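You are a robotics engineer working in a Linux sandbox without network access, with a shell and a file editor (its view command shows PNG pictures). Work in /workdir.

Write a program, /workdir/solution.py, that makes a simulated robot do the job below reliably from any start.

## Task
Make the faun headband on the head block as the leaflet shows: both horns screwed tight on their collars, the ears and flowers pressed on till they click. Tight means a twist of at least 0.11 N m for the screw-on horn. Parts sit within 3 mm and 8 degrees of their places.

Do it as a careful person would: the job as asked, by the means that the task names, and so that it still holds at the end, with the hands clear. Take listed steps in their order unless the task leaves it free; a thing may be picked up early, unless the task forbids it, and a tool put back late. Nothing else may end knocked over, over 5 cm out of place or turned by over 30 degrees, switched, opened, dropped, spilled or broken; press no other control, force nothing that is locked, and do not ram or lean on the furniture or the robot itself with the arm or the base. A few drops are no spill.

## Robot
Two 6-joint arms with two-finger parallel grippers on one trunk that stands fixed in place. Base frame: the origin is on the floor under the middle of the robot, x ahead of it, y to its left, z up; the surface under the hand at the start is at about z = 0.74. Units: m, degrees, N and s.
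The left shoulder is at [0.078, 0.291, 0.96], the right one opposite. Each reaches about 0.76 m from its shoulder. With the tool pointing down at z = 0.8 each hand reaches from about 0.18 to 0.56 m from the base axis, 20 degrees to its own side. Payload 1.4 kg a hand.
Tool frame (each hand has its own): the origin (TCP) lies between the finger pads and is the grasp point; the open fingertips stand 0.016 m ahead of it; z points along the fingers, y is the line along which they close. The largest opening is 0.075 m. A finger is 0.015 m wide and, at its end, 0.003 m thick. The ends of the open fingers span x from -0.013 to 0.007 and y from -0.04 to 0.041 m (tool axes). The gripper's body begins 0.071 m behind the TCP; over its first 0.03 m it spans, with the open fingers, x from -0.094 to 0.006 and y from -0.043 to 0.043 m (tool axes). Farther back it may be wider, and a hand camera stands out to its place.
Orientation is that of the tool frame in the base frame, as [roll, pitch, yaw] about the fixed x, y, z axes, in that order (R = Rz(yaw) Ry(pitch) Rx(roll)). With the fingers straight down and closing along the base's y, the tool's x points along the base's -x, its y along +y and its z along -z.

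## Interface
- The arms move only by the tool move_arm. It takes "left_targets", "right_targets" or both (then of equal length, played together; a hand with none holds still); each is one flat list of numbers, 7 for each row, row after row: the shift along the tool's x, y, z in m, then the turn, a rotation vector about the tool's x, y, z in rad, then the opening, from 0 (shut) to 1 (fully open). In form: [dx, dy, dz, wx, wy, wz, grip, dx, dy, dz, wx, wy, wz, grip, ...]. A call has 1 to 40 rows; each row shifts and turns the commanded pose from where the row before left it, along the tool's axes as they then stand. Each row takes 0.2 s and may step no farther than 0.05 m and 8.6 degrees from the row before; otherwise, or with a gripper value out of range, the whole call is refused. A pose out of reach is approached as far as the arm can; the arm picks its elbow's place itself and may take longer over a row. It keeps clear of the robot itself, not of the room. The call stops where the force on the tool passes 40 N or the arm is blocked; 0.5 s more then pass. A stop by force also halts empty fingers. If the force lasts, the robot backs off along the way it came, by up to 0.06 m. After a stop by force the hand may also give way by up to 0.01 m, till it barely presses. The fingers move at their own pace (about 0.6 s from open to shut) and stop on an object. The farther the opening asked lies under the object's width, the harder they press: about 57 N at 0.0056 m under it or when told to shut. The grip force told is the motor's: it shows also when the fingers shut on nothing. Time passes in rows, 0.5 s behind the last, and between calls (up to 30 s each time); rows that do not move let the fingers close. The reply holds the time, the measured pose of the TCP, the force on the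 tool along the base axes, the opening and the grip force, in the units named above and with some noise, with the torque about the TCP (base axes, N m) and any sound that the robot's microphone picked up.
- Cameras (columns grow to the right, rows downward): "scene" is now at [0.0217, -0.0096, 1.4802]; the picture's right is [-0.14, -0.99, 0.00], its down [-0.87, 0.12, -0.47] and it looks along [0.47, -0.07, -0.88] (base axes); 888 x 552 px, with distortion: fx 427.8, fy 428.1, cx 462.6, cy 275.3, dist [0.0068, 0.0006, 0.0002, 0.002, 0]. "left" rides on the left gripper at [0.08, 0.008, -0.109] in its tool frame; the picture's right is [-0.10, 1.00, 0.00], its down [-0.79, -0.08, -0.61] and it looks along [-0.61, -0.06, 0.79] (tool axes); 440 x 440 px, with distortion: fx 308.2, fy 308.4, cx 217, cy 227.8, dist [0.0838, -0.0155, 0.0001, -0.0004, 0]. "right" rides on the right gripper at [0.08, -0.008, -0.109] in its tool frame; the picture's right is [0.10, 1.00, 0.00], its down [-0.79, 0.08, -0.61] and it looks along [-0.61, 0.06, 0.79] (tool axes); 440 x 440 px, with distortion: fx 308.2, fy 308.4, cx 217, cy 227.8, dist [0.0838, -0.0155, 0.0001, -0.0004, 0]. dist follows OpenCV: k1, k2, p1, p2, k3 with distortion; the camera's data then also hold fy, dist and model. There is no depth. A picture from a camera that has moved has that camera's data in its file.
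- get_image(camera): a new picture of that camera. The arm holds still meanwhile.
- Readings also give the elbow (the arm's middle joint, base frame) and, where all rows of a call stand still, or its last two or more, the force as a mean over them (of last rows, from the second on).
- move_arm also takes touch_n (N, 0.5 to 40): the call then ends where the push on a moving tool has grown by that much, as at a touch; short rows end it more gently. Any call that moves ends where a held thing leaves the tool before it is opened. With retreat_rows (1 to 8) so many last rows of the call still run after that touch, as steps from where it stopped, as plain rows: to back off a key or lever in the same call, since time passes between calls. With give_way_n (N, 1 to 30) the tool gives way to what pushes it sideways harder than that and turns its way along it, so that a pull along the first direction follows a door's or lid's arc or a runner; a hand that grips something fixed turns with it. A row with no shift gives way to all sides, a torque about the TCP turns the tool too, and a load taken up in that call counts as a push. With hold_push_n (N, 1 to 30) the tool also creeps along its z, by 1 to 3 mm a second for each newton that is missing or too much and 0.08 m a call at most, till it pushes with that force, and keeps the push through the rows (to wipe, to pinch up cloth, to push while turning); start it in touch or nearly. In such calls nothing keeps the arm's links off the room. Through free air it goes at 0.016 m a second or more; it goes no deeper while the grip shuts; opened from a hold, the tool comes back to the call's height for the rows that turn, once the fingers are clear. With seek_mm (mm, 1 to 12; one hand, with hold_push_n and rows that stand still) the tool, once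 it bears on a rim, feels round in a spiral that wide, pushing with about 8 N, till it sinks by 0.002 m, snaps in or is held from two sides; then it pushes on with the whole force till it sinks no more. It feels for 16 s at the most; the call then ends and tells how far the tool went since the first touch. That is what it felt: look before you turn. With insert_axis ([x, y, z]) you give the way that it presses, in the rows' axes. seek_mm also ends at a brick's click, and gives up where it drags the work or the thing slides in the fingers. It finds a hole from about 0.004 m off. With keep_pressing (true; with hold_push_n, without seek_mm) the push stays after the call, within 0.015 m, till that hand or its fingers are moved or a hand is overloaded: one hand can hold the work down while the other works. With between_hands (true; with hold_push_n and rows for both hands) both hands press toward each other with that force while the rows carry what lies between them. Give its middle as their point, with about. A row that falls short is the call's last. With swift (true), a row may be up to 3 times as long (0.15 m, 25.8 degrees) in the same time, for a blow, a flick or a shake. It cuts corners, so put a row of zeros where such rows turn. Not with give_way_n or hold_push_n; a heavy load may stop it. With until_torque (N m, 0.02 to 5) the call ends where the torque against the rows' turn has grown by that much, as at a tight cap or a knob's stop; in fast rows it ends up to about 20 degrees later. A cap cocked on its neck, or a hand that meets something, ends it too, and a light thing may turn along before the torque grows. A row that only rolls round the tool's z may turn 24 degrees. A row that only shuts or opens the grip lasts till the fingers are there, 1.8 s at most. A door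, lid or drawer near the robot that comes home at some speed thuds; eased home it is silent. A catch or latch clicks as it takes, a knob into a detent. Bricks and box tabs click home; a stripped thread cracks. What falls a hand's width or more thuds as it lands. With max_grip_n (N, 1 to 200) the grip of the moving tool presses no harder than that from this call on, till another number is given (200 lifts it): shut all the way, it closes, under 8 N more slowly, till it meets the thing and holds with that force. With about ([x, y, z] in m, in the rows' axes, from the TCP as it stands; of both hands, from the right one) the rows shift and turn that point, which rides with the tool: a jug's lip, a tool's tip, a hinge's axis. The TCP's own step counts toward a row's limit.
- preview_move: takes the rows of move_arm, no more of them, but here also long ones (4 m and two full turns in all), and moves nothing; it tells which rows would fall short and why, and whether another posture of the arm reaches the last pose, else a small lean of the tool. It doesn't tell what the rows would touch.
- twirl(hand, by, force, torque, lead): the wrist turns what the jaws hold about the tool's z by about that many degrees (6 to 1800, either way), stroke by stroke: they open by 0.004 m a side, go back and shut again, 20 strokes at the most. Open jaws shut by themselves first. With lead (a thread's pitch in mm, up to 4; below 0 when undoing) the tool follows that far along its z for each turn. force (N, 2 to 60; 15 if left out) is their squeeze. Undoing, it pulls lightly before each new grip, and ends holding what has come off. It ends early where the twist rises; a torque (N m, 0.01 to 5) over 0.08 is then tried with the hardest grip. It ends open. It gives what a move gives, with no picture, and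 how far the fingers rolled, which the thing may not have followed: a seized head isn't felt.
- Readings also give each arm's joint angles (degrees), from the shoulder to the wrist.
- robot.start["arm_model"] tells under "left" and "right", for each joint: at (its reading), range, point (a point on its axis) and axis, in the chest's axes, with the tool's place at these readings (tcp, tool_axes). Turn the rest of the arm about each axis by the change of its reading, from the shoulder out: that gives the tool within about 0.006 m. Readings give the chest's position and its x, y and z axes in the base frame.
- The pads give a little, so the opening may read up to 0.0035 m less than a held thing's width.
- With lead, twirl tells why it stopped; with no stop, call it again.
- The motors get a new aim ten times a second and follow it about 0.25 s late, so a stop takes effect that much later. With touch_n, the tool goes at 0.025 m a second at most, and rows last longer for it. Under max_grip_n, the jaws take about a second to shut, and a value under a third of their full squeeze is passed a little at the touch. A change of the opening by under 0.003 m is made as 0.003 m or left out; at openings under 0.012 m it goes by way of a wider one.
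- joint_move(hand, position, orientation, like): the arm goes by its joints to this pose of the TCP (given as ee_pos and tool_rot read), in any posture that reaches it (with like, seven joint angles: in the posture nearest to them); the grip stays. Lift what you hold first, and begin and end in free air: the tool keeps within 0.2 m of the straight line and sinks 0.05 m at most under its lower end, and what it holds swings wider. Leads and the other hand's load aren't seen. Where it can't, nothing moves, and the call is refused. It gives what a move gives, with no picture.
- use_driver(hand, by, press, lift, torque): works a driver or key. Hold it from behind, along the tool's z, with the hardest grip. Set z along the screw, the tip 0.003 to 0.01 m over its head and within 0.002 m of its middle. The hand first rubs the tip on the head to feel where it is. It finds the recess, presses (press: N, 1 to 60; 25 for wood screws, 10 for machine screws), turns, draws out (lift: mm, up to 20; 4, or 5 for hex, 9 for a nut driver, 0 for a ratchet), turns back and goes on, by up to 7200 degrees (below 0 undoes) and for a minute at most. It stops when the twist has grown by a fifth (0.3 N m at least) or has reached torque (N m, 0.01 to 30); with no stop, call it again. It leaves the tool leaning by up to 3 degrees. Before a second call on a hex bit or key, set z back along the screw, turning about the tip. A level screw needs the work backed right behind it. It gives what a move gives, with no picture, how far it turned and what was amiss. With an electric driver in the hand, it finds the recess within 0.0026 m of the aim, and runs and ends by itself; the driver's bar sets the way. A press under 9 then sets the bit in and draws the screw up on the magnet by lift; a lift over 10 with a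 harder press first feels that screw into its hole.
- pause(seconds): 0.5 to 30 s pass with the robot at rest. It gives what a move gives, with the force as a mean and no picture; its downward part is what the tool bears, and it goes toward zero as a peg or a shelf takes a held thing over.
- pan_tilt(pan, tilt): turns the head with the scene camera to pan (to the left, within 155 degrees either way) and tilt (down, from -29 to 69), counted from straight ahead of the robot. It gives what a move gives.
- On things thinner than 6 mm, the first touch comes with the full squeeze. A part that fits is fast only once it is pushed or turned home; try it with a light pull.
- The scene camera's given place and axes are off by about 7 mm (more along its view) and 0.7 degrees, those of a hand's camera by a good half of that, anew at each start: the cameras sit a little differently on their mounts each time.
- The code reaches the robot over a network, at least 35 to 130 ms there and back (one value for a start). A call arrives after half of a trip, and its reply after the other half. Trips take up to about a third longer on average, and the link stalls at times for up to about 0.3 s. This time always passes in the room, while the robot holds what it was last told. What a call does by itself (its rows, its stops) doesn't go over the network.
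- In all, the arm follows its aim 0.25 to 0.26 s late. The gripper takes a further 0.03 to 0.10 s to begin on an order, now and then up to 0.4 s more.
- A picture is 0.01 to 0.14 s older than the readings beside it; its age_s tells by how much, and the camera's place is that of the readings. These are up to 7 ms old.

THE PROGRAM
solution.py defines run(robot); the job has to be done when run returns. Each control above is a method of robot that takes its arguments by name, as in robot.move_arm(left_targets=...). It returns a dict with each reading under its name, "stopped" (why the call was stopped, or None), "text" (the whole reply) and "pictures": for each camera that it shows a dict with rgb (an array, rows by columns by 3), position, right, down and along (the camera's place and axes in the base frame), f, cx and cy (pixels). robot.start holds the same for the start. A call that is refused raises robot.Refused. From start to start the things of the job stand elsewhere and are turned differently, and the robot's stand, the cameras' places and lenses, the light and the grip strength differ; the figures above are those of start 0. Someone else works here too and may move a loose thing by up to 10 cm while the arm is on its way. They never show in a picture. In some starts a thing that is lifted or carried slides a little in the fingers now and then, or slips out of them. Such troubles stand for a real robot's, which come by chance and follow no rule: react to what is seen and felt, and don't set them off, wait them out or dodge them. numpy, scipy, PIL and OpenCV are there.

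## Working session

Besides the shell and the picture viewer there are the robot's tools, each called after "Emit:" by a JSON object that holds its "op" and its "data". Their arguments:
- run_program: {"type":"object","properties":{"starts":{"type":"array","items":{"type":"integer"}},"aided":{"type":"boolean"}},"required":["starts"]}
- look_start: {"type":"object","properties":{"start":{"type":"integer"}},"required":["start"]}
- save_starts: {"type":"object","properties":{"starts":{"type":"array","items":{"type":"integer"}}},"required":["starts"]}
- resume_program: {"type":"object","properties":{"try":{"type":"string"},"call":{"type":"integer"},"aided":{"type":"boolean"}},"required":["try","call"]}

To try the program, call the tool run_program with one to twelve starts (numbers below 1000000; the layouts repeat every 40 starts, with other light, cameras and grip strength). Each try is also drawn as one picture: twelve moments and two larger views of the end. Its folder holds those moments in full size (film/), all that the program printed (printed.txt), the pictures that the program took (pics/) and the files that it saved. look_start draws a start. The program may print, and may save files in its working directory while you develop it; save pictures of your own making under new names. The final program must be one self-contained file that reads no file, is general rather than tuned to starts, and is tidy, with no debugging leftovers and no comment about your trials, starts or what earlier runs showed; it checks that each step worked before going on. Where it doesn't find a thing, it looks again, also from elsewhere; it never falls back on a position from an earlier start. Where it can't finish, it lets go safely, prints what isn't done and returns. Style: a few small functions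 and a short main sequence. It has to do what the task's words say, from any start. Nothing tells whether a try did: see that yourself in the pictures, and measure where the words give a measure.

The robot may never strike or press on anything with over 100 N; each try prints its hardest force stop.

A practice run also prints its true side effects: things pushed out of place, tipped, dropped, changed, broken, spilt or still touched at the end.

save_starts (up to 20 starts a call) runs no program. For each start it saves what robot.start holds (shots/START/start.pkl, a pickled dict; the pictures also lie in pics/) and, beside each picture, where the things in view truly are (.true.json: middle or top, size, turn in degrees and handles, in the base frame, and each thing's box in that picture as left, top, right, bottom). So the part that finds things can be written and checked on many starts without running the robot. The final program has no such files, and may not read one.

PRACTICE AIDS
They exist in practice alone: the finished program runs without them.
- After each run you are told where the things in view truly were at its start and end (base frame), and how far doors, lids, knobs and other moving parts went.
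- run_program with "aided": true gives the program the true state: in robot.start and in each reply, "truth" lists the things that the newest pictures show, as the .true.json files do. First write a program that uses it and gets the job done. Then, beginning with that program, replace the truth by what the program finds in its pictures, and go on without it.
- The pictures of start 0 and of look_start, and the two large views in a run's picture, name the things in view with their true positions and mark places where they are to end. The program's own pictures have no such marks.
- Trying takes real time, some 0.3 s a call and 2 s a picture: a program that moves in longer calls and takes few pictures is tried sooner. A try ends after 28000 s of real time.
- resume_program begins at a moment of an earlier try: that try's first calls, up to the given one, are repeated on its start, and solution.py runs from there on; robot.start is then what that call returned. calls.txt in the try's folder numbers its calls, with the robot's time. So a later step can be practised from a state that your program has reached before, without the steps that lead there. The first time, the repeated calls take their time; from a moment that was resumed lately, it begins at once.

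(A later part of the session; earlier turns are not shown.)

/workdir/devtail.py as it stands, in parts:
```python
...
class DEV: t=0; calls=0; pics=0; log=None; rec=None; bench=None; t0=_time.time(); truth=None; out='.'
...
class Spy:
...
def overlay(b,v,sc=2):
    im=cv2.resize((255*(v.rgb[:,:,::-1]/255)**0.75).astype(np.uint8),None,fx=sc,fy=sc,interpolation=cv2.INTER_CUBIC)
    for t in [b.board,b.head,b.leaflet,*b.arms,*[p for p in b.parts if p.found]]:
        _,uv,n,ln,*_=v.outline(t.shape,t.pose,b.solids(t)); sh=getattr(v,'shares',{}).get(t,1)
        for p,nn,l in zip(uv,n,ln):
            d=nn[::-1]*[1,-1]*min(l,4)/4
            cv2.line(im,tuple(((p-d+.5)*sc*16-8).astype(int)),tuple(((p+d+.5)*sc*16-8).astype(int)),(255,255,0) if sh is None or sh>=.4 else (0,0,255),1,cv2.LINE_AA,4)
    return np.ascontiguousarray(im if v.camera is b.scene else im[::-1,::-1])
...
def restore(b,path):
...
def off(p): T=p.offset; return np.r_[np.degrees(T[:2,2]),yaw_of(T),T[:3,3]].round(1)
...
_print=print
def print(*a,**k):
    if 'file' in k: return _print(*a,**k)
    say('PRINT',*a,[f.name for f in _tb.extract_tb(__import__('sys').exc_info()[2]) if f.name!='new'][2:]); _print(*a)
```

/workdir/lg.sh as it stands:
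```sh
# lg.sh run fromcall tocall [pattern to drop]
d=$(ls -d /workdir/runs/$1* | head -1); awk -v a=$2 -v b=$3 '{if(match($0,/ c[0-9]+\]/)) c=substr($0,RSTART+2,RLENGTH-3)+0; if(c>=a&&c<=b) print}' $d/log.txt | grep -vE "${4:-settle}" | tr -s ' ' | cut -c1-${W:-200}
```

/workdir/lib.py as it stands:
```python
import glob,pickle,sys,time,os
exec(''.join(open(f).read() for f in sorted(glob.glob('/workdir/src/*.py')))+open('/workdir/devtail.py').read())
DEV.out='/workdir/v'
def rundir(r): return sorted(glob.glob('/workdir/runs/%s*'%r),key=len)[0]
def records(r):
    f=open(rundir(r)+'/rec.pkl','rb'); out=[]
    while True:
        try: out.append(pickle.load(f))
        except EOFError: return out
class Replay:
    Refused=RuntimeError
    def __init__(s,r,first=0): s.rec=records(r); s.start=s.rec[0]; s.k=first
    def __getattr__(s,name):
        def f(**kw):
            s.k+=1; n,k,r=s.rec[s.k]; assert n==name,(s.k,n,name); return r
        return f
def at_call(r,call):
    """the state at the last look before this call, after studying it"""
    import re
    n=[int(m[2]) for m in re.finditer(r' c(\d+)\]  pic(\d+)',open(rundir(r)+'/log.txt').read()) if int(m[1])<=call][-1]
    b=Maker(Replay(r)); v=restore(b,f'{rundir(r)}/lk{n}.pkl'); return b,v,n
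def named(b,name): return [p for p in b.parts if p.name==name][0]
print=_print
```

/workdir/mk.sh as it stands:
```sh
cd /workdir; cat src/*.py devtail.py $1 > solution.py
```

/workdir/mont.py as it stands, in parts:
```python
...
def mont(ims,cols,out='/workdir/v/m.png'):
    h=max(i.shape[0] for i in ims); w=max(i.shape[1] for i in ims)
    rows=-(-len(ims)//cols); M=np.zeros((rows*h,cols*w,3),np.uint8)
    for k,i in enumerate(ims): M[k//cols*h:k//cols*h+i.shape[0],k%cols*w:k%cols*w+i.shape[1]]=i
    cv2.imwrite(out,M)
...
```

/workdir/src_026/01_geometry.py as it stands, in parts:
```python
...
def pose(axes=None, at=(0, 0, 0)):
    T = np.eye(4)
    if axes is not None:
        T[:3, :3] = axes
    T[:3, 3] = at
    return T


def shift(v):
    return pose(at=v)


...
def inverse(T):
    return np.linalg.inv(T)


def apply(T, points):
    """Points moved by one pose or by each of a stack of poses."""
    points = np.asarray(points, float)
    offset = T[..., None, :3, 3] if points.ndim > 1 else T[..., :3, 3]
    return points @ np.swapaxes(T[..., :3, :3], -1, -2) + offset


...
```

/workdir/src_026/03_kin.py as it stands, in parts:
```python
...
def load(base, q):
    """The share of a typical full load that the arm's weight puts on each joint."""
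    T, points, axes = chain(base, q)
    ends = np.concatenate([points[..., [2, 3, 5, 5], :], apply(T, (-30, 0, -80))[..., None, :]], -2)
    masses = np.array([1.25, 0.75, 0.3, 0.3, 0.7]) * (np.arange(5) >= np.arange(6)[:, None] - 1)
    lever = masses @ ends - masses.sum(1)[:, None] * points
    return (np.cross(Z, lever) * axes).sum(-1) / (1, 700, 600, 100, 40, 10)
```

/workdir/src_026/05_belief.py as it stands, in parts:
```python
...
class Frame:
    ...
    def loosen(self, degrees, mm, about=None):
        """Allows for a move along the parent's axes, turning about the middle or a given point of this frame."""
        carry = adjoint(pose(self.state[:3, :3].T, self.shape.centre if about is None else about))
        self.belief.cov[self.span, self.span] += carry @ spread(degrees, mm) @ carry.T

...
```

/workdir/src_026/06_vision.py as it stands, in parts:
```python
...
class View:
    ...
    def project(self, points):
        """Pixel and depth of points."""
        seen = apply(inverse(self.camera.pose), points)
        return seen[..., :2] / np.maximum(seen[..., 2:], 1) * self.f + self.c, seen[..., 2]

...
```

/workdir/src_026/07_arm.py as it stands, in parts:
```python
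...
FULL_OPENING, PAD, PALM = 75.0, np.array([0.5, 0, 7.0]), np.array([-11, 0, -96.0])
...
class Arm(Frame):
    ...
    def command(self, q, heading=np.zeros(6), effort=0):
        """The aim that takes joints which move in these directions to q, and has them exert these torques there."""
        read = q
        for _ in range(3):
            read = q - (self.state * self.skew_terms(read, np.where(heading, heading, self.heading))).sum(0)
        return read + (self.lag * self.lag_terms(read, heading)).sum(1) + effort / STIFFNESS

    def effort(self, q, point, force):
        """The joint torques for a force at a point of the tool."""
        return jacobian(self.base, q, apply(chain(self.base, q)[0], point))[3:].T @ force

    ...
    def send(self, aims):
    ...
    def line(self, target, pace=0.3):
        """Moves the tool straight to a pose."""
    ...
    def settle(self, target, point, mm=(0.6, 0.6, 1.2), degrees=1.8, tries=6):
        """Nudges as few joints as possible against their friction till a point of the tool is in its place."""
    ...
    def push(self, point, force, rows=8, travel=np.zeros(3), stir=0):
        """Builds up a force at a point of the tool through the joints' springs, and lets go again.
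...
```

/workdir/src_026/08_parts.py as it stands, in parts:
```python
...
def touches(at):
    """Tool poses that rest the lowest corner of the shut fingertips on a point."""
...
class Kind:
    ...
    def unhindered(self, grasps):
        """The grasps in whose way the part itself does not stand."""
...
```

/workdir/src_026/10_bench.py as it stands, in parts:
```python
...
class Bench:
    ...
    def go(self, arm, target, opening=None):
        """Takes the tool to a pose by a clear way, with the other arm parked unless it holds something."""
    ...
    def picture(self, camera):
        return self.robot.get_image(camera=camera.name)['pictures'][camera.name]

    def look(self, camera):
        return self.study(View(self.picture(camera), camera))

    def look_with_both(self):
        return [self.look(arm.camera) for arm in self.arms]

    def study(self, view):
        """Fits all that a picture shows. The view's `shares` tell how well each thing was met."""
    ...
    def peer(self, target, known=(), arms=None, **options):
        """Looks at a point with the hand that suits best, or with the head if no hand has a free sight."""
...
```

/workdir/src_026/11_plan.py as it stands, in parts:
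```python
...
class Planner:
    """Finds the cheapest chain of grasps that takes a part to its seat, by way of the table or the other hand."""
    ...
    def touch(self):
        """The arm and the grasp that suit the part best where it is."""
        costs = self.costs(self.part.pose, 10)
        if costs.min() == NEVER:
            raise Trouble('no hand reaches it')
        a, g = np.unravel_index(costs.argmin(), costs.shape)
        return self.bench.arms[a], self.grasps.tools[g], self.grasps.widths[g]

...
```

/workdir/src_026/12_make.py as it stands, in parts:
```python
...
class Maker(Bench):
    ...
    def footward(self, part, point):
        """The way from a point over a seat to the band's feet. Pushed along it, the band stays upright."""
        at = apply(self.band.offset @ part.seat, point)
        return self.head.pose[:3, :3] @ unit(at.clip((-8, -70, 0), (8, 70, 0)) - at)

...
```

```bash
cd /workdir && for r in 026_start14 026_start21 026_start17 025_start12 025_start3 025_start1 ; do echo == $r; awk '/LOWER left ear/{on=1} /CHECKPOINT left ear/{on=0} on' runs/$r/log.txt | grep -E "pushed|force \[|settle|IS_HOME|heard|GRABBED" | tr -s ' ' | sed 's/^\[[ 0-9.]* c/[/' | cut -c1-110 | head -17; done
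```

```text
== 026_start14
[766] IS_HOME left ear True [ 0. 5.7 0.8 -0.1 0. 2.5] band [ 0.1 -0.1 0.1 -0. 0.2 -0. ] head [-1.1 -0.2 -0.1]
[774] settle left True 1 [ 0.02 -0.15 -0.06] [ 0.3 -0.2 -0.8]
[776] force [0.1, 0.5, 3.5]
[777] force [-0.9, 1.2, -0.5]
[777] pushed [-0.04 -0.55 -2.95] [ 3.39 -3.46 -0.84] [-0.4 -0.7 0.1] 
[778] force [1.3, 1.9, 14.7]
[779] force [0.2, -0.3, -0.8]
[779] pushed [ -0.18 -2.55 -13.77] [-0.06 -0.68 -0.07] [-0.1 0. -0.1] 
[780] force [-1.8, -0.2, 1.0]
[781] force [-1.6, 1.7, -0.5]
[781] pushed [-0.04 -0.55 -2.95] [ 0.9 -0.74 -2.17] [-0.6 -0.9 -0. ] 
[782] TEXT move_arm None ['heard: snap']
[782] force [2.1, -1.0, 13.7]
[783] force [0.8, -0.5, -2.4]
[783] pushed [ -0.27 -3.82 -20.65] [ 6.39 -4.32 -14.16] [-0.3 -0.5 0.4] heard: snap
[786] IS_HOME left ear True [ 2.9 1.4 -0.1 -0.8 0.2 0.5] band [ 0.2 -0.1 0.3 -0.1 0.1 0. ] head [-1. -0.1 -0. 
== 026_start21
[683] IS_HOME left ear True [ 0.8 5.1 2. -0.1 -0.6 1.7] band [ 0.1 -0.3 0.3 -0.4 -0.5 -0.2] head [-0.5 0. 0.1]
[690] settle left True 0 [-0.52 -0.84 0.22] [ 0.1 -0.1 -0.3]
[692] force [1.6, 0.7, 2.9]
[693] force [-1.7, 0.2, -0.3]
[693] pushed [-0.02 -0.53 -2.95] [ 4.49 -3.71 -1.05] [-0.5 -0.9 -0.2] 
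[694] force [-5.3, 4.6, 11.6]
[695] force [-3.6, 2.4, -1.2]
[695] pushed [ -0.08 -2.46 -13.78] [ 1.15 -1.64 0.32] [-0.1 -0.2 -0.2] 
[696] force [-2.5, 0.9, 0.2]
[697] force [-1.9, 0.0, -1.5]
[697] pushed [-0.02 -0.53 -2.95] [-0.96 0.26 -3.84] [-0.3 -0.7 -0.4] 
[698] TEXT move_arm None ['heard: snap']
[698] force [3.3, -1.3, 12.4]
[699] force [-3.3, 2.1, -2.2]
[699] pushed [ -0.12 -3.68 -20.67] [ 6.53 -8.98 -17.98] [-0.7 -0.6 -0.2] heard: snap
[702] IS_HOME left ear True [ 0.9 1.5 -1. -0.6 0. 0.8] band [-0.1 -0.1 0.2 -0.3 -0.5 -0.1] head [-0.6 -0. 0.2]
== 026_start17
[750] IS_HOME left ear True [-0.2 4.8 1.3 -0.3 0. 2.4] band [ 0.3 -0.2 0.1 -0.4 0.2 -0.2] head [-0.3 0.2 0.2]
[758] settle left True 1 [ 0.44 0.66 -0.32] [ 0.6 -0.6 -0.8]
[760] force [1.6, -0.4, 3.4]
[761] force [2.0, -0.6, 1.2]
[761] pushed [-0.02 -0.55 -2.95] [ 3.8 -3.13 -0.84] [-0.5 -0.9 -0.1] 
[762] force [-0.7, 0.6, 12.9]
[763] force [-0.5, 0.0, 1.8]
[763] pushed [ -0.09 -2.55 -13.76] [ 0.75 -0.12 -0.88] [-0.2 -0.2 0. ] 
[764] force [0.8, -0.7, 3.2]
[765] force [-0.1, -0.4, 0.4]
[765] pushed [-0.02 -0.55 -2.95] [ 0.48 -1.38 0.61] [-0.7 -1.2 -0.2] 
[766] force [1.0, 1.7, 18.5]
[767] force [-0.3, 1.7, 0.9]
[767] pushed [ -0.13 -3.83 -20.65] [ 0.88 -1.59 -0.3 ] [-0.1 -0.4 -0.1] 
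[768] force [-0.4, 0.2, 2.6]
[769] force [-1.5, 1.2, -0.3]
[769] pushed [-0.02 -0.55 -2.95] [-1.06 -0.37 0.07] [-0.7 -0.9 -0.5] 
== 025_start12
[904] IS_HOME left ear True [-0.3 5.5 0.2 -0. 0. 2.3] band [ 0.2 0.1 0.4 -0.1 -0.6 -0.1] head [-0.4 0.1 0.1]
[913] settle left True 2 [-0.4 -0.24 0.79] [ 0.4 -0.4 -0.2]
[915] TEXT move_arm None ['heard: snap']
[915] force [-0.8, 3.4, 12.4]
[916] force [0.2, 0.2, -0.5]
[916] pushed [ -0.24 -2.47 -13.78] [-1.43 -0.53 -0.89] [-0.1 0.3 -0.1] heard: snap
[919] IS_HOME left ear True [ 0.5 1.9 -0.2 -0.4 -0.1 0.4] band [-0. -0. 0.4 -0.2 -0.4 0. ] head [-0.5 0.1 0.1]
== 025_start3
[952] IS_HOME left ear True [-0.1 5.9 0.3 -0.1 -0.5 1.9] band [ 0.3 -0.2 0.5 -0.1 -0.4 -0. ] head [-0.3 0.2 -0
[960] settle left True 1 [-0.23 -0.03 -0.59] [0.3 0.2 1. ]
[962] force [-2.0, 2.6, 12.6]
[963] force [1.7, 0.4, 0.4]
[963] pushed [ -0.03 -2.39 -13.79] [ 0.27 -2.54 -0.75] [-0.4 0. -0.1] 
[964] force [-1.5, 2.6, 22.7]
[965] force [1.2, 0.7, 0.0]
[965] pushed [ -0.05 -3.76 -21.68] [-0.07 -0.43 0.15] [-0.3 -0. -0. ] 
[966] force [-2.6, 4.0, 27.9]
[967] force [2.8, 0.4, 1.6]
[967] pushed [ -0.07 -5.13 -29.56] [-0.01 -0.8 -0.63] [-0.1 0. -0.1] 
[968] force [-1.4, 5.6, 31.5]
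[969] force [1.6, 1.0, 2.2]
[969] pushed [ -0.08 -5.81 -33.5 ] [ 0.45 -0.79 0.18] [-0.1 0. -0.1] 
[972] IS_HOME left ear True [-0.6 5.2 1.1 0.3 -0. 1.5] band [ 0.3 -0.2 0.2 -0.1 -0.8 0. ] head [-0.5 0.2 0. ]
== 025_start1
[1419] IS_HOME left ear True [-0.3 5.3 1.2 -0. -0.1 2.2] band [ 0. -0. 0.1 -0.3 -0.1 -0.3] head [-0.1 -0.1 -0.
[1427] settle left True 1 [-0.73 -0.6 -0.69] [-0.7 0.4 0.2]
[1429] force [-0.8, 2.4, 12.4]
[1430] force [0.6, 0.9, -0.2]
[1430] pushed [ -0.23 -2.55 -13.76] [ 0.46 -1.07 -0.29] [-0.2 -0.2 -0.1] 
[1431] force [1.8, 3.4, 23.5]
[1432] force [2.1, -1.0, 0.3]
[1432] pushed [ -0.35 -4.01 -21.63] [ 0.03 -0.78 0.18] [-0.3 -0.1 -0.1] 
[1433] force [1.1, 3.5, 29.9]
[1434] force [-2.6, 1.0, -1.5]
[1434] pushed [ -0.48 -5.46 -29.49] [ 1.26 -0.02 -0.11] [-0.1 -0.2 0.1] 
[1435] force [0.5, 5.5, 33.8]
[1436] force [1.3, 0.1, -0.2]
[1436] pushed [ -0.55 -6.19 -33.43] [ 0.2 -0.24 -0.25] [-0.1 -0.1 -0. ] 
[1439] IS_HOME left ear True [ 0.4 5.4 1.2 -0. -0.3 2.2] band [-0. -0.2 -0. -0.2 -0.4 -0.2] head [-0.4 0. -0.6
```

```bash
cd /workdir && for r in runs/026_start* runs/025_start{1,3,9,2}; do for s in left right; do echo -n "${r#runs/} $s: "; awk "/LOWER $s ear/{exit} /PLAN $s ear/{l=\$0} END{print l}" $r/log.txt | tr -s ' ' | sed 's/.*PLAN [a-z]* ear//' | cut -c1-70; done; done | paste - - ; cat e11.py
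```

```text
026_start11 left:  left w37 [-0.01 -0.88 -0.47] seat 0	026_start11 right:  right w37 [ 0.48 0.77 -0.43] seat 0
026_start14 left:  left w37 [-0.02 -0.89 -0.46] seat 0	026_start14 right:  right w37 [ 0.25 0.85 -0.46] seat 0
026_start15 left:  left w37 [-0.27 -0.85 -0.46] seat 0	026_start15 right:  right w37 [ 0.46 0.78 -0.42] seat 0
026_start16 left:  left w37 [ 0.49 -0.77 -0.42] seat 0	026_start16 right:  left w37 [ 0.86 0.47 -0.21] seat 0
026_start17 left:  left w37 [-0. -0.88 -0.48] seat 0	026_start17 right:  right w37 [-0.27 0.85 -0.46] seat 0
026_start19 left:  left w11 [-0.03 -0.97 -0.26] seat 0	026_start19 right:  right w37 [ 0.46 0.79 -0.41] seat 0
026_start20 left:  right w37 [ 1. 0.02 -0.03] seat 0	026_start20 right:  left w37 [ 0.86 0.43 -0.26] seat 0
026_start21 left:  left w37 [ 0.24 -0.86 -0.45] seat 0	026_start21 right:  right w37 [ 0.49 0.77 -0.41] seat 0
026_start22 left:  left w37 [ 0.3 -0.84 -0.45] seat 0	026_start22 right:  left w37 [ 1. -0.02 -0. ] seat 0
026_start23 left:  left w37 [ 0.46 -0.8 -0.39] seat 0	026_start23 right:  right w37 [-0.27 0.85 -0.45] seat 0
026_start5 left:  left w11 [-0.03 -0.91 -0.41] seat 0	026_start5 right:  right w37 [-0.52 0.76 -0.4 ] seat 0
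026_start7 left:  left w37 [ 0.89 -0.41 -0.2 ] seat 0	026_start7 right:  right w37 [ 0.7 0.65 -0.31] seat 0
025_start1 left:  left w37 [-0.03 -0.88 -0.47] seat 0	025_start1 right:  right w37 [ 0.5 0.77 -0.39] seat 0
025_start3 left:  left w37 [ 0.25 -0.86 -0.44] seat 0	025_start3 right:  right w37 [ 0.7 0.64 -0.32] seat 0
025_start9 left:  left w11 [-0.02 -0.9 -0.44] seat 0	025_start9 right:  right w37 [-0.28 0.85 -0.44] seat 0
025_start2 left:  left w17 [-0.04 -0.97 -0.24] seat 0	025_start2 right:  right w37 [ 0.47 0.78 -0.41] seat 0
from lib import *
import re
from mont import mont
ims=[]
for run,name,k in [a.split(',') for a in sys.argv[1:]]:
    L=open(rundir(run)+'/log.txt').read().splitlines(); nm_=''; found=[]
    for i,l in enumerate(L):
        if m:=re.search(r'PLAN ([a-z ]*?) (left|right) w',l): nm_=m[1]
        if nm_==name and (m:=re.search(r'pushed \[(.*?)\]',l)) and np.linalg.norm(np.array(m[1].split(),float))<4:
            found.append([int(re.search(r'pic(\d+)',x)[1]) for x in L[i:i+6] if ' pic' in x][:2])
    b=Maker(Replay(run))
    for n in found[int(k)]:
        v=restore(b,f'{rundir(run)}/lk{n}.pkl'); p=named(b,name); restore(b,f'{rundir(run)}/lk{found[int(k)][1]}.pkl')
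        v2=restore(b,f'{rundir(run)}/lk{found[int(k)][1]}.pkl'); b.study(v2)
        c=v.project(apply(p.pose,5*Z))[0]; sc=4; im=overlay(b,v,sc)[::-1,::-1]; x,y=np.int32(c*sc).clip(200,1560)
        print(run,name,n,(v.eye-p.pose[:3,3]).round(),off(p)); ims.append(np.ascontiguousarray(im[y-200:y+200,x-200:x+200][::-1,::-1]))
mont(ims,4)
```

```bash
cd /workdir && grep -n "c95[0-3]\]" runs/025_start3/log.txt | cut -c1-120; cat > t5.py <<'E'
import glob,re
def from_look(robot,run,call):
    d=sorted(glob.glob('/workdir/runs/%s*'%run),key=len)[0]
    n=[int(m[2]) for m in re.finditer(r' c(\d+)\]  pic(\d+)',open(d+'/log.txt').read()) if int(m[1])<=call][-1]
    class R: pass
    r=R(); r.start=_pk.load(open(d+'/rec.pkl','rb')); r.Refused=robot.Refused
    s=Spy(r); s.r=robot; b=Maker(s); v=restore(b,f'{d}/lk{n}.pkl'); b.study(v); DEV.calls=call
    for p in b.parts: p.__dict__.setdefault('pokes',0)
    return b
def named(b,name): return [p for p in b.parts if p.name==name][0]
def true(name): return [t for t in DEV.truth or [] if name in str(t)]
E
cat > t6.py <<'E'
def run(robot):
  try:
    b=from_look(robot,'025_start3',952); part=named(b,'left ear')
    arm, tool, _ = Planner(b, part, part.kind.unhindered(touches(part.kind.top * Z))).touch()
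    arm.heard=''
    b.go(arm, part.pose @ shift(10 * Z) @ tool @ shift(-15 * Z), 0)
    b.idle=lambda:[arm.other]
    b.peer(apply(part.pose,15*Z),[apply(part.pose,(0,200,0)),apply(part.pose,(0,0,200))],subject=part,busy=[arm.q])
    b.look(arm.camera)
    arm.line(part.pose @ shift(3 * Z) @ tool)
    b.look(arm.camera)
    arm.settle(part.pose @ shift(2 * Z) @ tool, PAD, 1, 3, 5)
    arm.line(part.pose @ shift(-1.5 * Z) @ tool, 0.08)
    def see(tag):
        part.loosen(3,1); b.look_with_both(); _print(tag,DEV.pics,off(part),apply(inverse(part.host.pose@part.seat)@arm.pose,own),DEV.last[arm.name+'_ft_force'],arm.heard,true('left faun'))
    point=part.kind.top*Z; own,way=apply(inverse(tool),point),b.footward(part,point)
    see('touch'); q=arm.q
    for f in (5,14,22,30):
        arm.send([arm.command(q,effort=arm.effort(q,own,way*f*k)) for k in (.7,.85,1,1)]); see(f)
        if arm.clicked: break
  except Exception: _print(_tb.format_exc())
E
cat t5.py t6.py > t56.py; sh mk.sh t56.py
```

```text
599:[2138.5 c951]  pic223 left fix [ 0.1  0.1 -0.1  0.5 -0.3  0.4] head:0.91 board:0.86 headband:0.77 Lcollar:0.60 Rcoll
600:[2138.5 c952]  pic224 right fix [ 0.  0.  0.  0. -0.  0.] head:0.99 board:0.97 headband:0.83 Lcollar:0.98 Rcollar:0.
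601:[2138.5 c952] IS_HOME left ear True [-0.1  5.9  0.3 -0.1 -0.5  1.9] band [ 0.3 -0.2  0.5 -0.1 -0.4 -0. ] head [-0.3 
602:[2138.5 c952] TOUCH left ear left 0 [-0.68  0.7  -0.22  0.25 -0.07 -0.97]
```

Emit:
{"op": "resume_program", "data": {"try": "025_start3", "call": 952, "aided": true}}

```text
start 3: the program ran to its end; ended at 2178 s after 19 calls; force stops 0; side effects: fb ear0 is still touched; picture: runs/027_start3/film.png
truly, at the start (base frame, m): vine headband middle [0.506, 0.32, 0.815], turned 58.0 degrees; moss collar middle [0.532, -0.194, 0.754], turned 77.0 degrees; moss collar middle [0.441, -0.319, 0.745], turned 78.0 degrees; screw-on horn middle [0.615, -0.048, 0.762], turned 90.0 degrees; left faun ear middle [0.419, 0.565, 0.75], turned 43.0 degrees; screw-on horn middle [0.466, -0.218, 0.761], turned -126.0 degrees; right faun ear middle [0.444, -0.017, 0.756], turned -150.0 degrees; red rose middle [0.5, -0.282, 0.761], turned 41.0 degrees; white daisy middle [0.331, 0.449, 0.752], turned -35.0 degrees; white daisy middle [0.351, 0.183, 0.761], turned 139.0 degrees; pink rose middle [0.608, -0.192, 0.761], turned 104.0 degrees; yellow sunflower middle [0.337, 0.05, 0.752], turned -54.0 degrees; filling funnel middle [0.588, -0.5, 0.808], turned -90.0 degrees; head block middle [0.48, 0.125, 0.824], turned -90.0 degrees; headband board middle [0.48, 0.125, 0.754], turned -90.0 degrees; cup rack middle [0.7, -0.47, 0.783], turned -90.0 degrees
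truly, at the end (base frame, m): vine headband middle [0.461, 0.125, 0.856], turned -90.0 degrees; moss collar middle [0.48, 0.167, 0.908], turned 141.0 degrees; moss collar middle [0.481, 0.085, 0.909], turned 46.0 degrees; screw-on horn middle [0.485, 0.168, 0.949], turned -92.0 degrees; left faun ear middle [0.48, 0.24, 0.879], turned -90.0 degrees; screw-on horn middle [0.486, 0.086, 0.951], turned -89.0 degrees; white daisy middle [0.331, 0.449, 0.752], turned -35.0 degrees; white daisy middle [0.351, 0.183, 0.761], turned 139.0 degrees; pink rose middle [0.608, -0.192, 0.761], turned 104.0 degrees; yellow sunflower middle [0.337, 0.05, 0.752], turned -54.0 degrees; head block middle [0.48, 0.125, 0.824], turned -90.0 degrees; headband board middle [0.48, 0.125, 0.754], turned -90.0 degrees; headband leaflet middle [0.75, 0.125, 0.873], turned -90.0 degrees
touch 5 [ 5.6  3.1  1.9 -0.5  0.2  1.3] [ 2.1   1.18 25.62] [-5.3, -0.3, -0.4]  [{'name': 'left faun ear', 'centre': [0.481, 0.24, 0.88], 'size': [0.074, 0.017, 0.05], 'yaw': -89.0, 'tilt': 6, 'foot_top_z': [0.851, 0.908]}]
5 7 [ 6.3  2.4  2.9 -0.3  0.5  0.5] [ 2.08  1.32 25.04] [-2.8, -0.1, 3.1]  [{'name': 'left faun ear', 'centre': [0.48, 0.24, 0.88], 'size': [0.074, 0.017, 0.05], 'yaw': -89.0, 'tilt': 5, 'foot_top_z': [0.852, 0.907]}]
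14 9 [ 5.9 -0.1  1.8 -0.3  0.5 -1. ] [-0.23 -0.23 22.83] [-4.4, 1.7, 12.0] heard: snap [{'name': 'left faun ear', 'centre': [0.48, 0.24, 0.879], 'size': [0.074, 0.017, 0.05], 'yaw': -90.0, 'tilt': 1, 'foot_top_z': [0.854, 0.905]}]
```

```bash
cd /workdir; ls runs/027_start3/pics | head -30; python - <<'E'
import cv2,glob,numpy as np
fs=sorted(glob.glob('/workdir/runs/027_start3/pics/*.png'))[-6:]
print(fs)
ims=[cv2.resize(cv2.imread(f)[::-1,::-1][110:330,110:330] if 1 else 0,(520,520),interpolation=cv2.INTER_CUBIC) for f in fs]
cv2.imwrite('/workdir/v/m.png',np.vstack([np.hstack(ims[0::2]),np.hstack(ims[1::2])]))
E
```

```text
1014_right.json
1014_right.png
1019_right.json
1019_right.png
1020_left.json
1020_left.png
1023_left.json
1023_left.png
1027_left.json
1027_left.png
1028_right.json
1028_right.png
1030_left.json
1030_left.png
1031_right.json
1031_right.png
1033_left.json
1033_left.png
1034_right.json
1034_right.png
['/workdir/runs/027_start3/pics/1027_left.png', '/workdir/runs/027_start3/pics/1028_right.png', '/workdir/runs/027_start3/pics/1030_left.png', '/workdir/runs/027_start3/pics/1031_right.png', '/workdir/runs/027_start3/pics/1033_left.png', '/workdir/runs/027_start3/pics/1034_right.png']
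```

View /workdir/v/m.png

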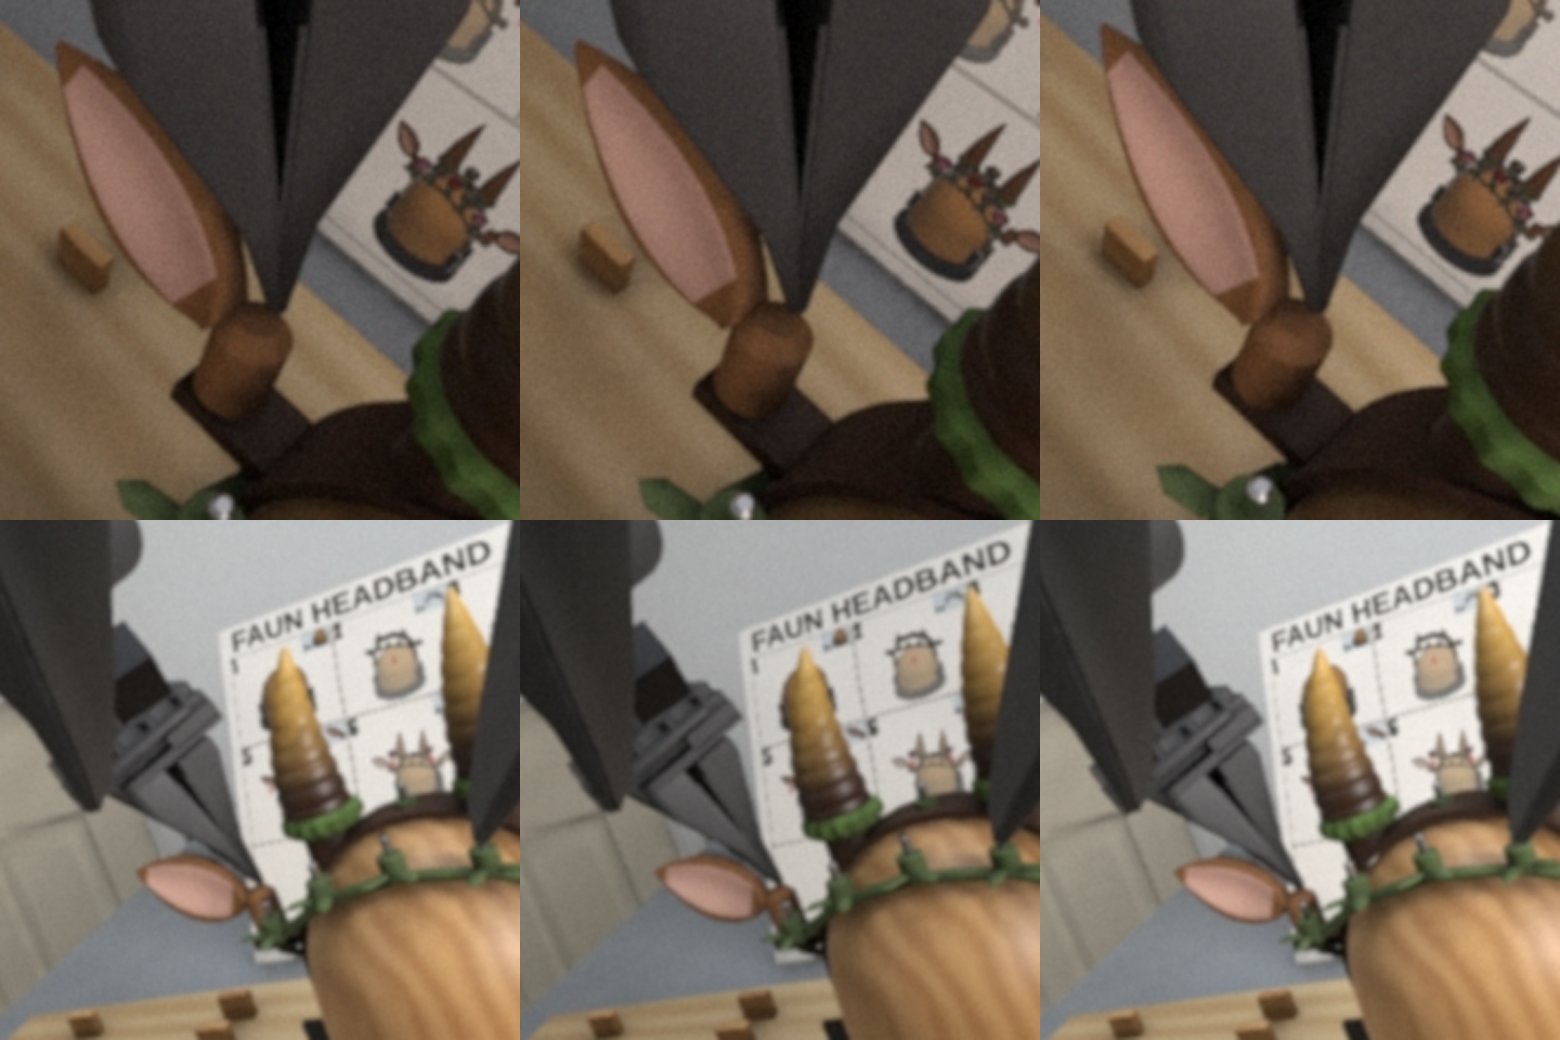

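```bash
cd /workdir && export OMP_NUM_THREADS=1 && cat > q2.py <<'E'
exec(open('lib.py').read())
from mont import mont
ims=[]
b=Maker(Replay('025_start3'))
for n in (2,3,4,8):
    v=restore(b,f'runs/027_start3/lk{n}.pkl'); b.study(v); p=named(b,'left ear'); a=b.arms[0]
    c=v.project(apply(p.pose,20*Z))[0]; sc=5; im=overlay(b,v,sc)[::-1,::-1]; x,y=np.int32(c*sc).clip(250,1950)
    print(n,v.camera.name,off(p),apply(inverse(p.pose)@a.pose,[(7.1,0,12.6),(-4.9,0,12.6)]).round(1).tolist(),apply(inverse(p.pose),v.eye)); ims.append(np.ascontiguousarray(im[y-250:y+250,x-250:x+250][::-1,::-1]))
mont(ims,4)
E
python q2.py; W=140 sh lg.sh 027_start3 0 2000 "xx"
```

```text
2 left [-0.2  5.8  0.6 -0.1 -0.3  2. ] [[-2.5, -1.0, 48.2], [5.8, 7.4, 49.7]] [-93.57 -40.63 156.53]
3 left [ 0.1  5.8  0.7 -0.2 -0.2  2. ] [[2.3, -0.6, 24.8], [10.6, 7.9, 26.5]] [-89.21 -42.01 132.08]
4 left [ 5.6  3.2  1.9 -0.5  0.2  1.3] [[1.7, -2.0, 25.3], [10.0, 6.4, 27.3]] [-101.19  -35.09  124.84]
8 left [ 5.9 -0.2  2.1 -0.2  0.6 -1.1] [[0.4, -2.6, 25.5], [8.7, 5.9, 27.1]] [-101.61  -32.07  127.09]
[ 0.0 c0] pic0 right fix [ 0. 0. 0. 0. -0. 0.] head:0.98 board:0.98 headband:0.83 Lcollar:0.95 Rcollar:0.90 Lhorn:0.81 Rhorn:0.84 Lear:0.55 
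[ 0.0 c952] TOUCH left ear left 0 [-0.68 0.7 -0.22 0.25 -0.07 -0.97]
[2155.3 c955] fingers left (0,) -> 0.0 31.5
[2161.5 c957] pic1 right fix [ 0.3 0. 0. -0. -1.7 1. ] head:0.79 board:0.87 headband:0.77 Lcollar:0.94 Lhorn:0.78 Rhorn:0.86 Lear:0.51
[2161.5 c958] pic2 left fix [ 0. -0.1 -0.1 -0.1 -0.5 -0.3] head:0.87 board:0.94 headband:0.86 Lcollar:0.68 Lhorn:0.78 Lear:0.66
[2165.8 c961] pic3 left fix [ 0. -0. -0. 0.2 -0.3 -0.2] head:0.82 board:0.98 headband:0.89 Lcollar:0.70 Lhorn:0.77 Lear:0.55
[2167.8 c962] settle left True 1 [-0.12 -0.23 -0.7 ] [0.1 0.5 0.4]
[2169.6 c964] pic4 left fix [ 0.1 -0. -0.1 -0.2 -0.1 -0.2] head:0.89 board:0.95 headband:0.85 Lcollar:0.69 Lhorn:0.85 Lear:0.78
[2169.6 c965] pic5 right fix [-0. 0. 0. -0. 0. 0.1] head:0.87 board:0.89 headband:0.79 Lcollar:0.94 Lhorn:0.81 Rhorn:0.83 Lear:0.48
[2172.3 c967] pic6 left fix [ 0. -0. -0. -0.1 -0.1 -0.2] head:0.75 board:0.93 headband:0.79 Lcollar:0.63 Lhorn:0.78 Lear:0.81
[2172.3 c968] pic7 right fix [ 0. 0. -0. 0. -0. 0.] head:0.82 board:0.88 headband:0.72 Lcollar:0.87 Lhorn:0.76 Rhorn:0.91 Lear:0.38
[2175.9 c969] TEXT move_arm None ['heard: snap']
[2175.9 c970] pic8 left fix [ 0.1 -0.1 0. -0.2 -0.6 -0.4] head:0.67 board:0.70 headband:0.74 Lcollar:0.56 Lhorn:0.76 Lear:0.74
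[2175.9 c971] pic9 right fix [-0. 0. 0. -0. -0. 0.1] head:0.67 board:0.88 headband:0.79 Lcollar:0.84 Lhorn:0.77 Rhorn:0.89 Lear:0.31
```

View /workdir/v/m.png

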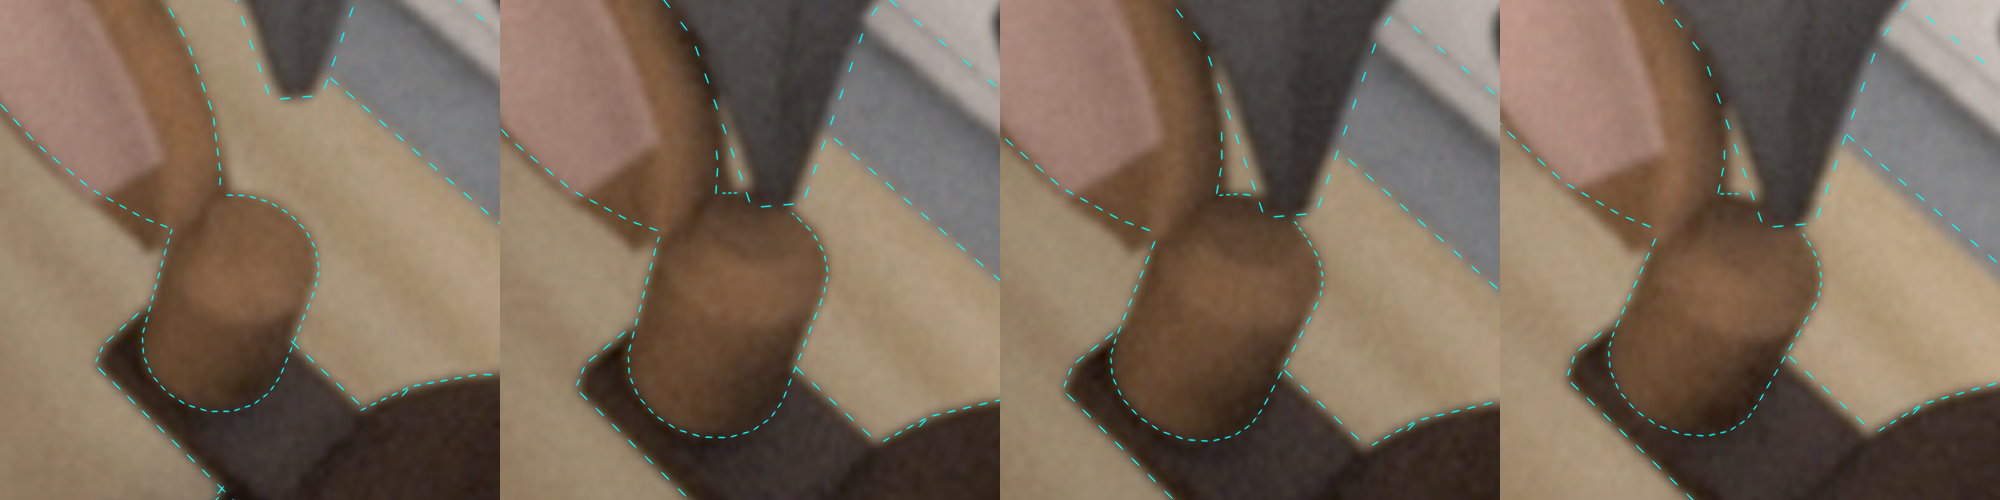

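```bash
cd /workdir && cat > t6.py <<'E'
def run(robot):
  try:
    b=from_look(robot,'025_start3',952); part=named(b,'left ear')
    arm, tool, _ = Planner(b, part, part.kind.unhindered(touches(part.kind.top * Z))).touch()
    arm.heard=''
    b.go(arm, part.pose @ shift(10 * Z) @ tool @ shift(-15 * Z), 0)
    b.look(arm.camera)
    arm.line(part.pose @ shift(6 * Z) @ tool)
    b.look(arm.camera)
    point=part.kind.top*Z; own,way=apply(inverse(tool),point),b.footward(part,point)
    for x,y in ((0,0),(0,-3),(-3,-3),(-6,-6),(3,-3),(0,-6),(-3,0)):
        P=part.pose@shift((x,y,0))
        arm.line(P@shift(6*Z)@tool,0.15)
        arm.settle(P @ shift(5 * Z) @ tool, PAD, 0.7, 3, 5)
        arm.line(P @ shift(-4 * Z) @ tool, 0.08)
        arm.push(own,3*way)
        b.picture(arm.camera); t=true('left faun')[0]
        _print(x,y,apply(inverse(part.pose)@arm.pose,own),DEV.last[arm.name+'_ft_force'],arm.heard,t['centre'],t['yaw'],t['tilt'],t['foot_top_z'])
        arm.line(shift(6*Z)@arm.pose,0.15)
  except Exception: _print(_tb.format_exc())
E
cat t5.py t6.py > t56.py; sh mk.sh t56.py
```

```text
(no output)
```

Emit:
{"op": "resume_program", "data": {"try": "025_start3", "call": 952, "aided": true}}

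```text
start 3: the program ran to its end; ended at 2243 s after 63 calls; force stops 0; side effects: none; picture: runs/028_start3/film.png
truly, at the start (base frame, m): vine headband middle [0.506, 0.32, 0.815], turned 58.0 degrees; moss collar middle [0.532, -0.194, 0.754], turned 77.0 degrees; moss collar middle [0.441, -0.319, 0.745], turned 78.0 degrees; screw-on horn middle [0.615, -0.048, 0.762], turned 90.0 degrees; left faun ear middle [0.419, 0.565, 0.75], turned 43.0 degrees; screw-on horn middle [0.466, -0.218, 0.761], turned -126.0 degrees; right faun ear middle [0.444, -0.017, 0.756], turned -150.0 degrees; red rose middle [0.5, -0.282, 0.761], turned 41.0 degrees; white daisy middle [0.331, 0.449, 0.752], turned -35.0 degrees; white daisy middle [0.351, 0.183, 0.761], turned 139.0 degrees; pink rose middle [0.608, -0.192, 0.761], turned 104.0 degrees; yellow sunflower middle [0.337, 0.05, 0.752], turned -54.0 degrees; filling funnel middle [0.588, -0.5, 0.808], turned -90.0 degrees; head block middle [0.48, 0.125, 0.824], turned -90.0 degrees; headband board middle [0.48, 0.125, 0.754], turned -90.0 degrees; cup rack middle [0.7, -0.47, 0.783], turned -90.0 degrees
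truly, at the end (base frame, m): vine headband middle [0.461, 0.125, 0.855], turned -90.0 degrees; moss collar middle [0.481, 0.165, 0.907], turned 140.0 degrees; moss collar middle [0.48, 0.083, 0.907], turned 45.0 degrees; screw-on horn middle [0.486, 0.165, 0.949], turned -93.0 degrees; left faun ear middle [0.482, 0.241, 0.879], turned -90.0 degrees; screw-on horn middle [0.485, 0.084, 0.949], turned -90.0 degrees; right faun ear middle [0.443, -0.016, 0.754], turned -149.0 degrees; red rose middle [0.5, -0.282, 0.761], turned 41.0 degrees; white daisy middle [0.331, 0.449, 0.752], turned -35.0 degrees; white daisy middle [0.351, 0.183, 0.761], turned 139.0 degrees; pink rose middle [0.608, -0.192, 0.761], turned 104.0 degrees; yellow sunflower middle [0.337, 0.05, 0.752], turned -54.0 degrees; head block middle [0.48, 0.125, 0.824], turned -90.0 degrees; headband board middle [0.48, 0.125, 0.754], turned -90.0 degrees; headband leaflet middle [0.75, 0.125, 0.873], turned -90.0 degrees; filling funnel middle [0.588, -0.5, 0.808], turned -90.0 degrees
0 0 [ 2.25 -2.21 22.88] [-0.7, 0.3, 0.2]  [0.482, 0.239, 0.881] -89.0 5 [0.855, 0.907]
0 -3 [ 2.55 -6.57 22.55] [1.5, -0.1, 1.1]  [0.483, 0.237, 0.884] -90.0 9 [0.855, 0.913]
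-3 -3 [-0.64 -6.34 22.45] [0.8, 0.9, -0.1]  [0.481, 0.238, 0.883] -86.0 4 [0.855, 0.911]
-6 -6 [-4.87 -8.06 22.23] [1.1, -0.8, 0.8]  [0.48, 0.238, 0.883] -88.0 3 [0.856, 0.91]
3 -3 [ 6.57 -5.94 22.12] [1.6, -0.3, 0.3]  [0.484, 0.238, 0.883] -91.0 7 [0.855, 0.91]
0 -6 [ 1.84 -8.11 22.23] [-0.3, -0.9, 0.8]  [0.481, 0.238, 0.883] -87.0 4 [0.856, 0.91]
-3 0 [-0.97 -0.7  23.61] [1.3, 0.1, 0.5]  [0.481, 0.24, 0.88] -89.0 4 [0.852, 0.907]
```

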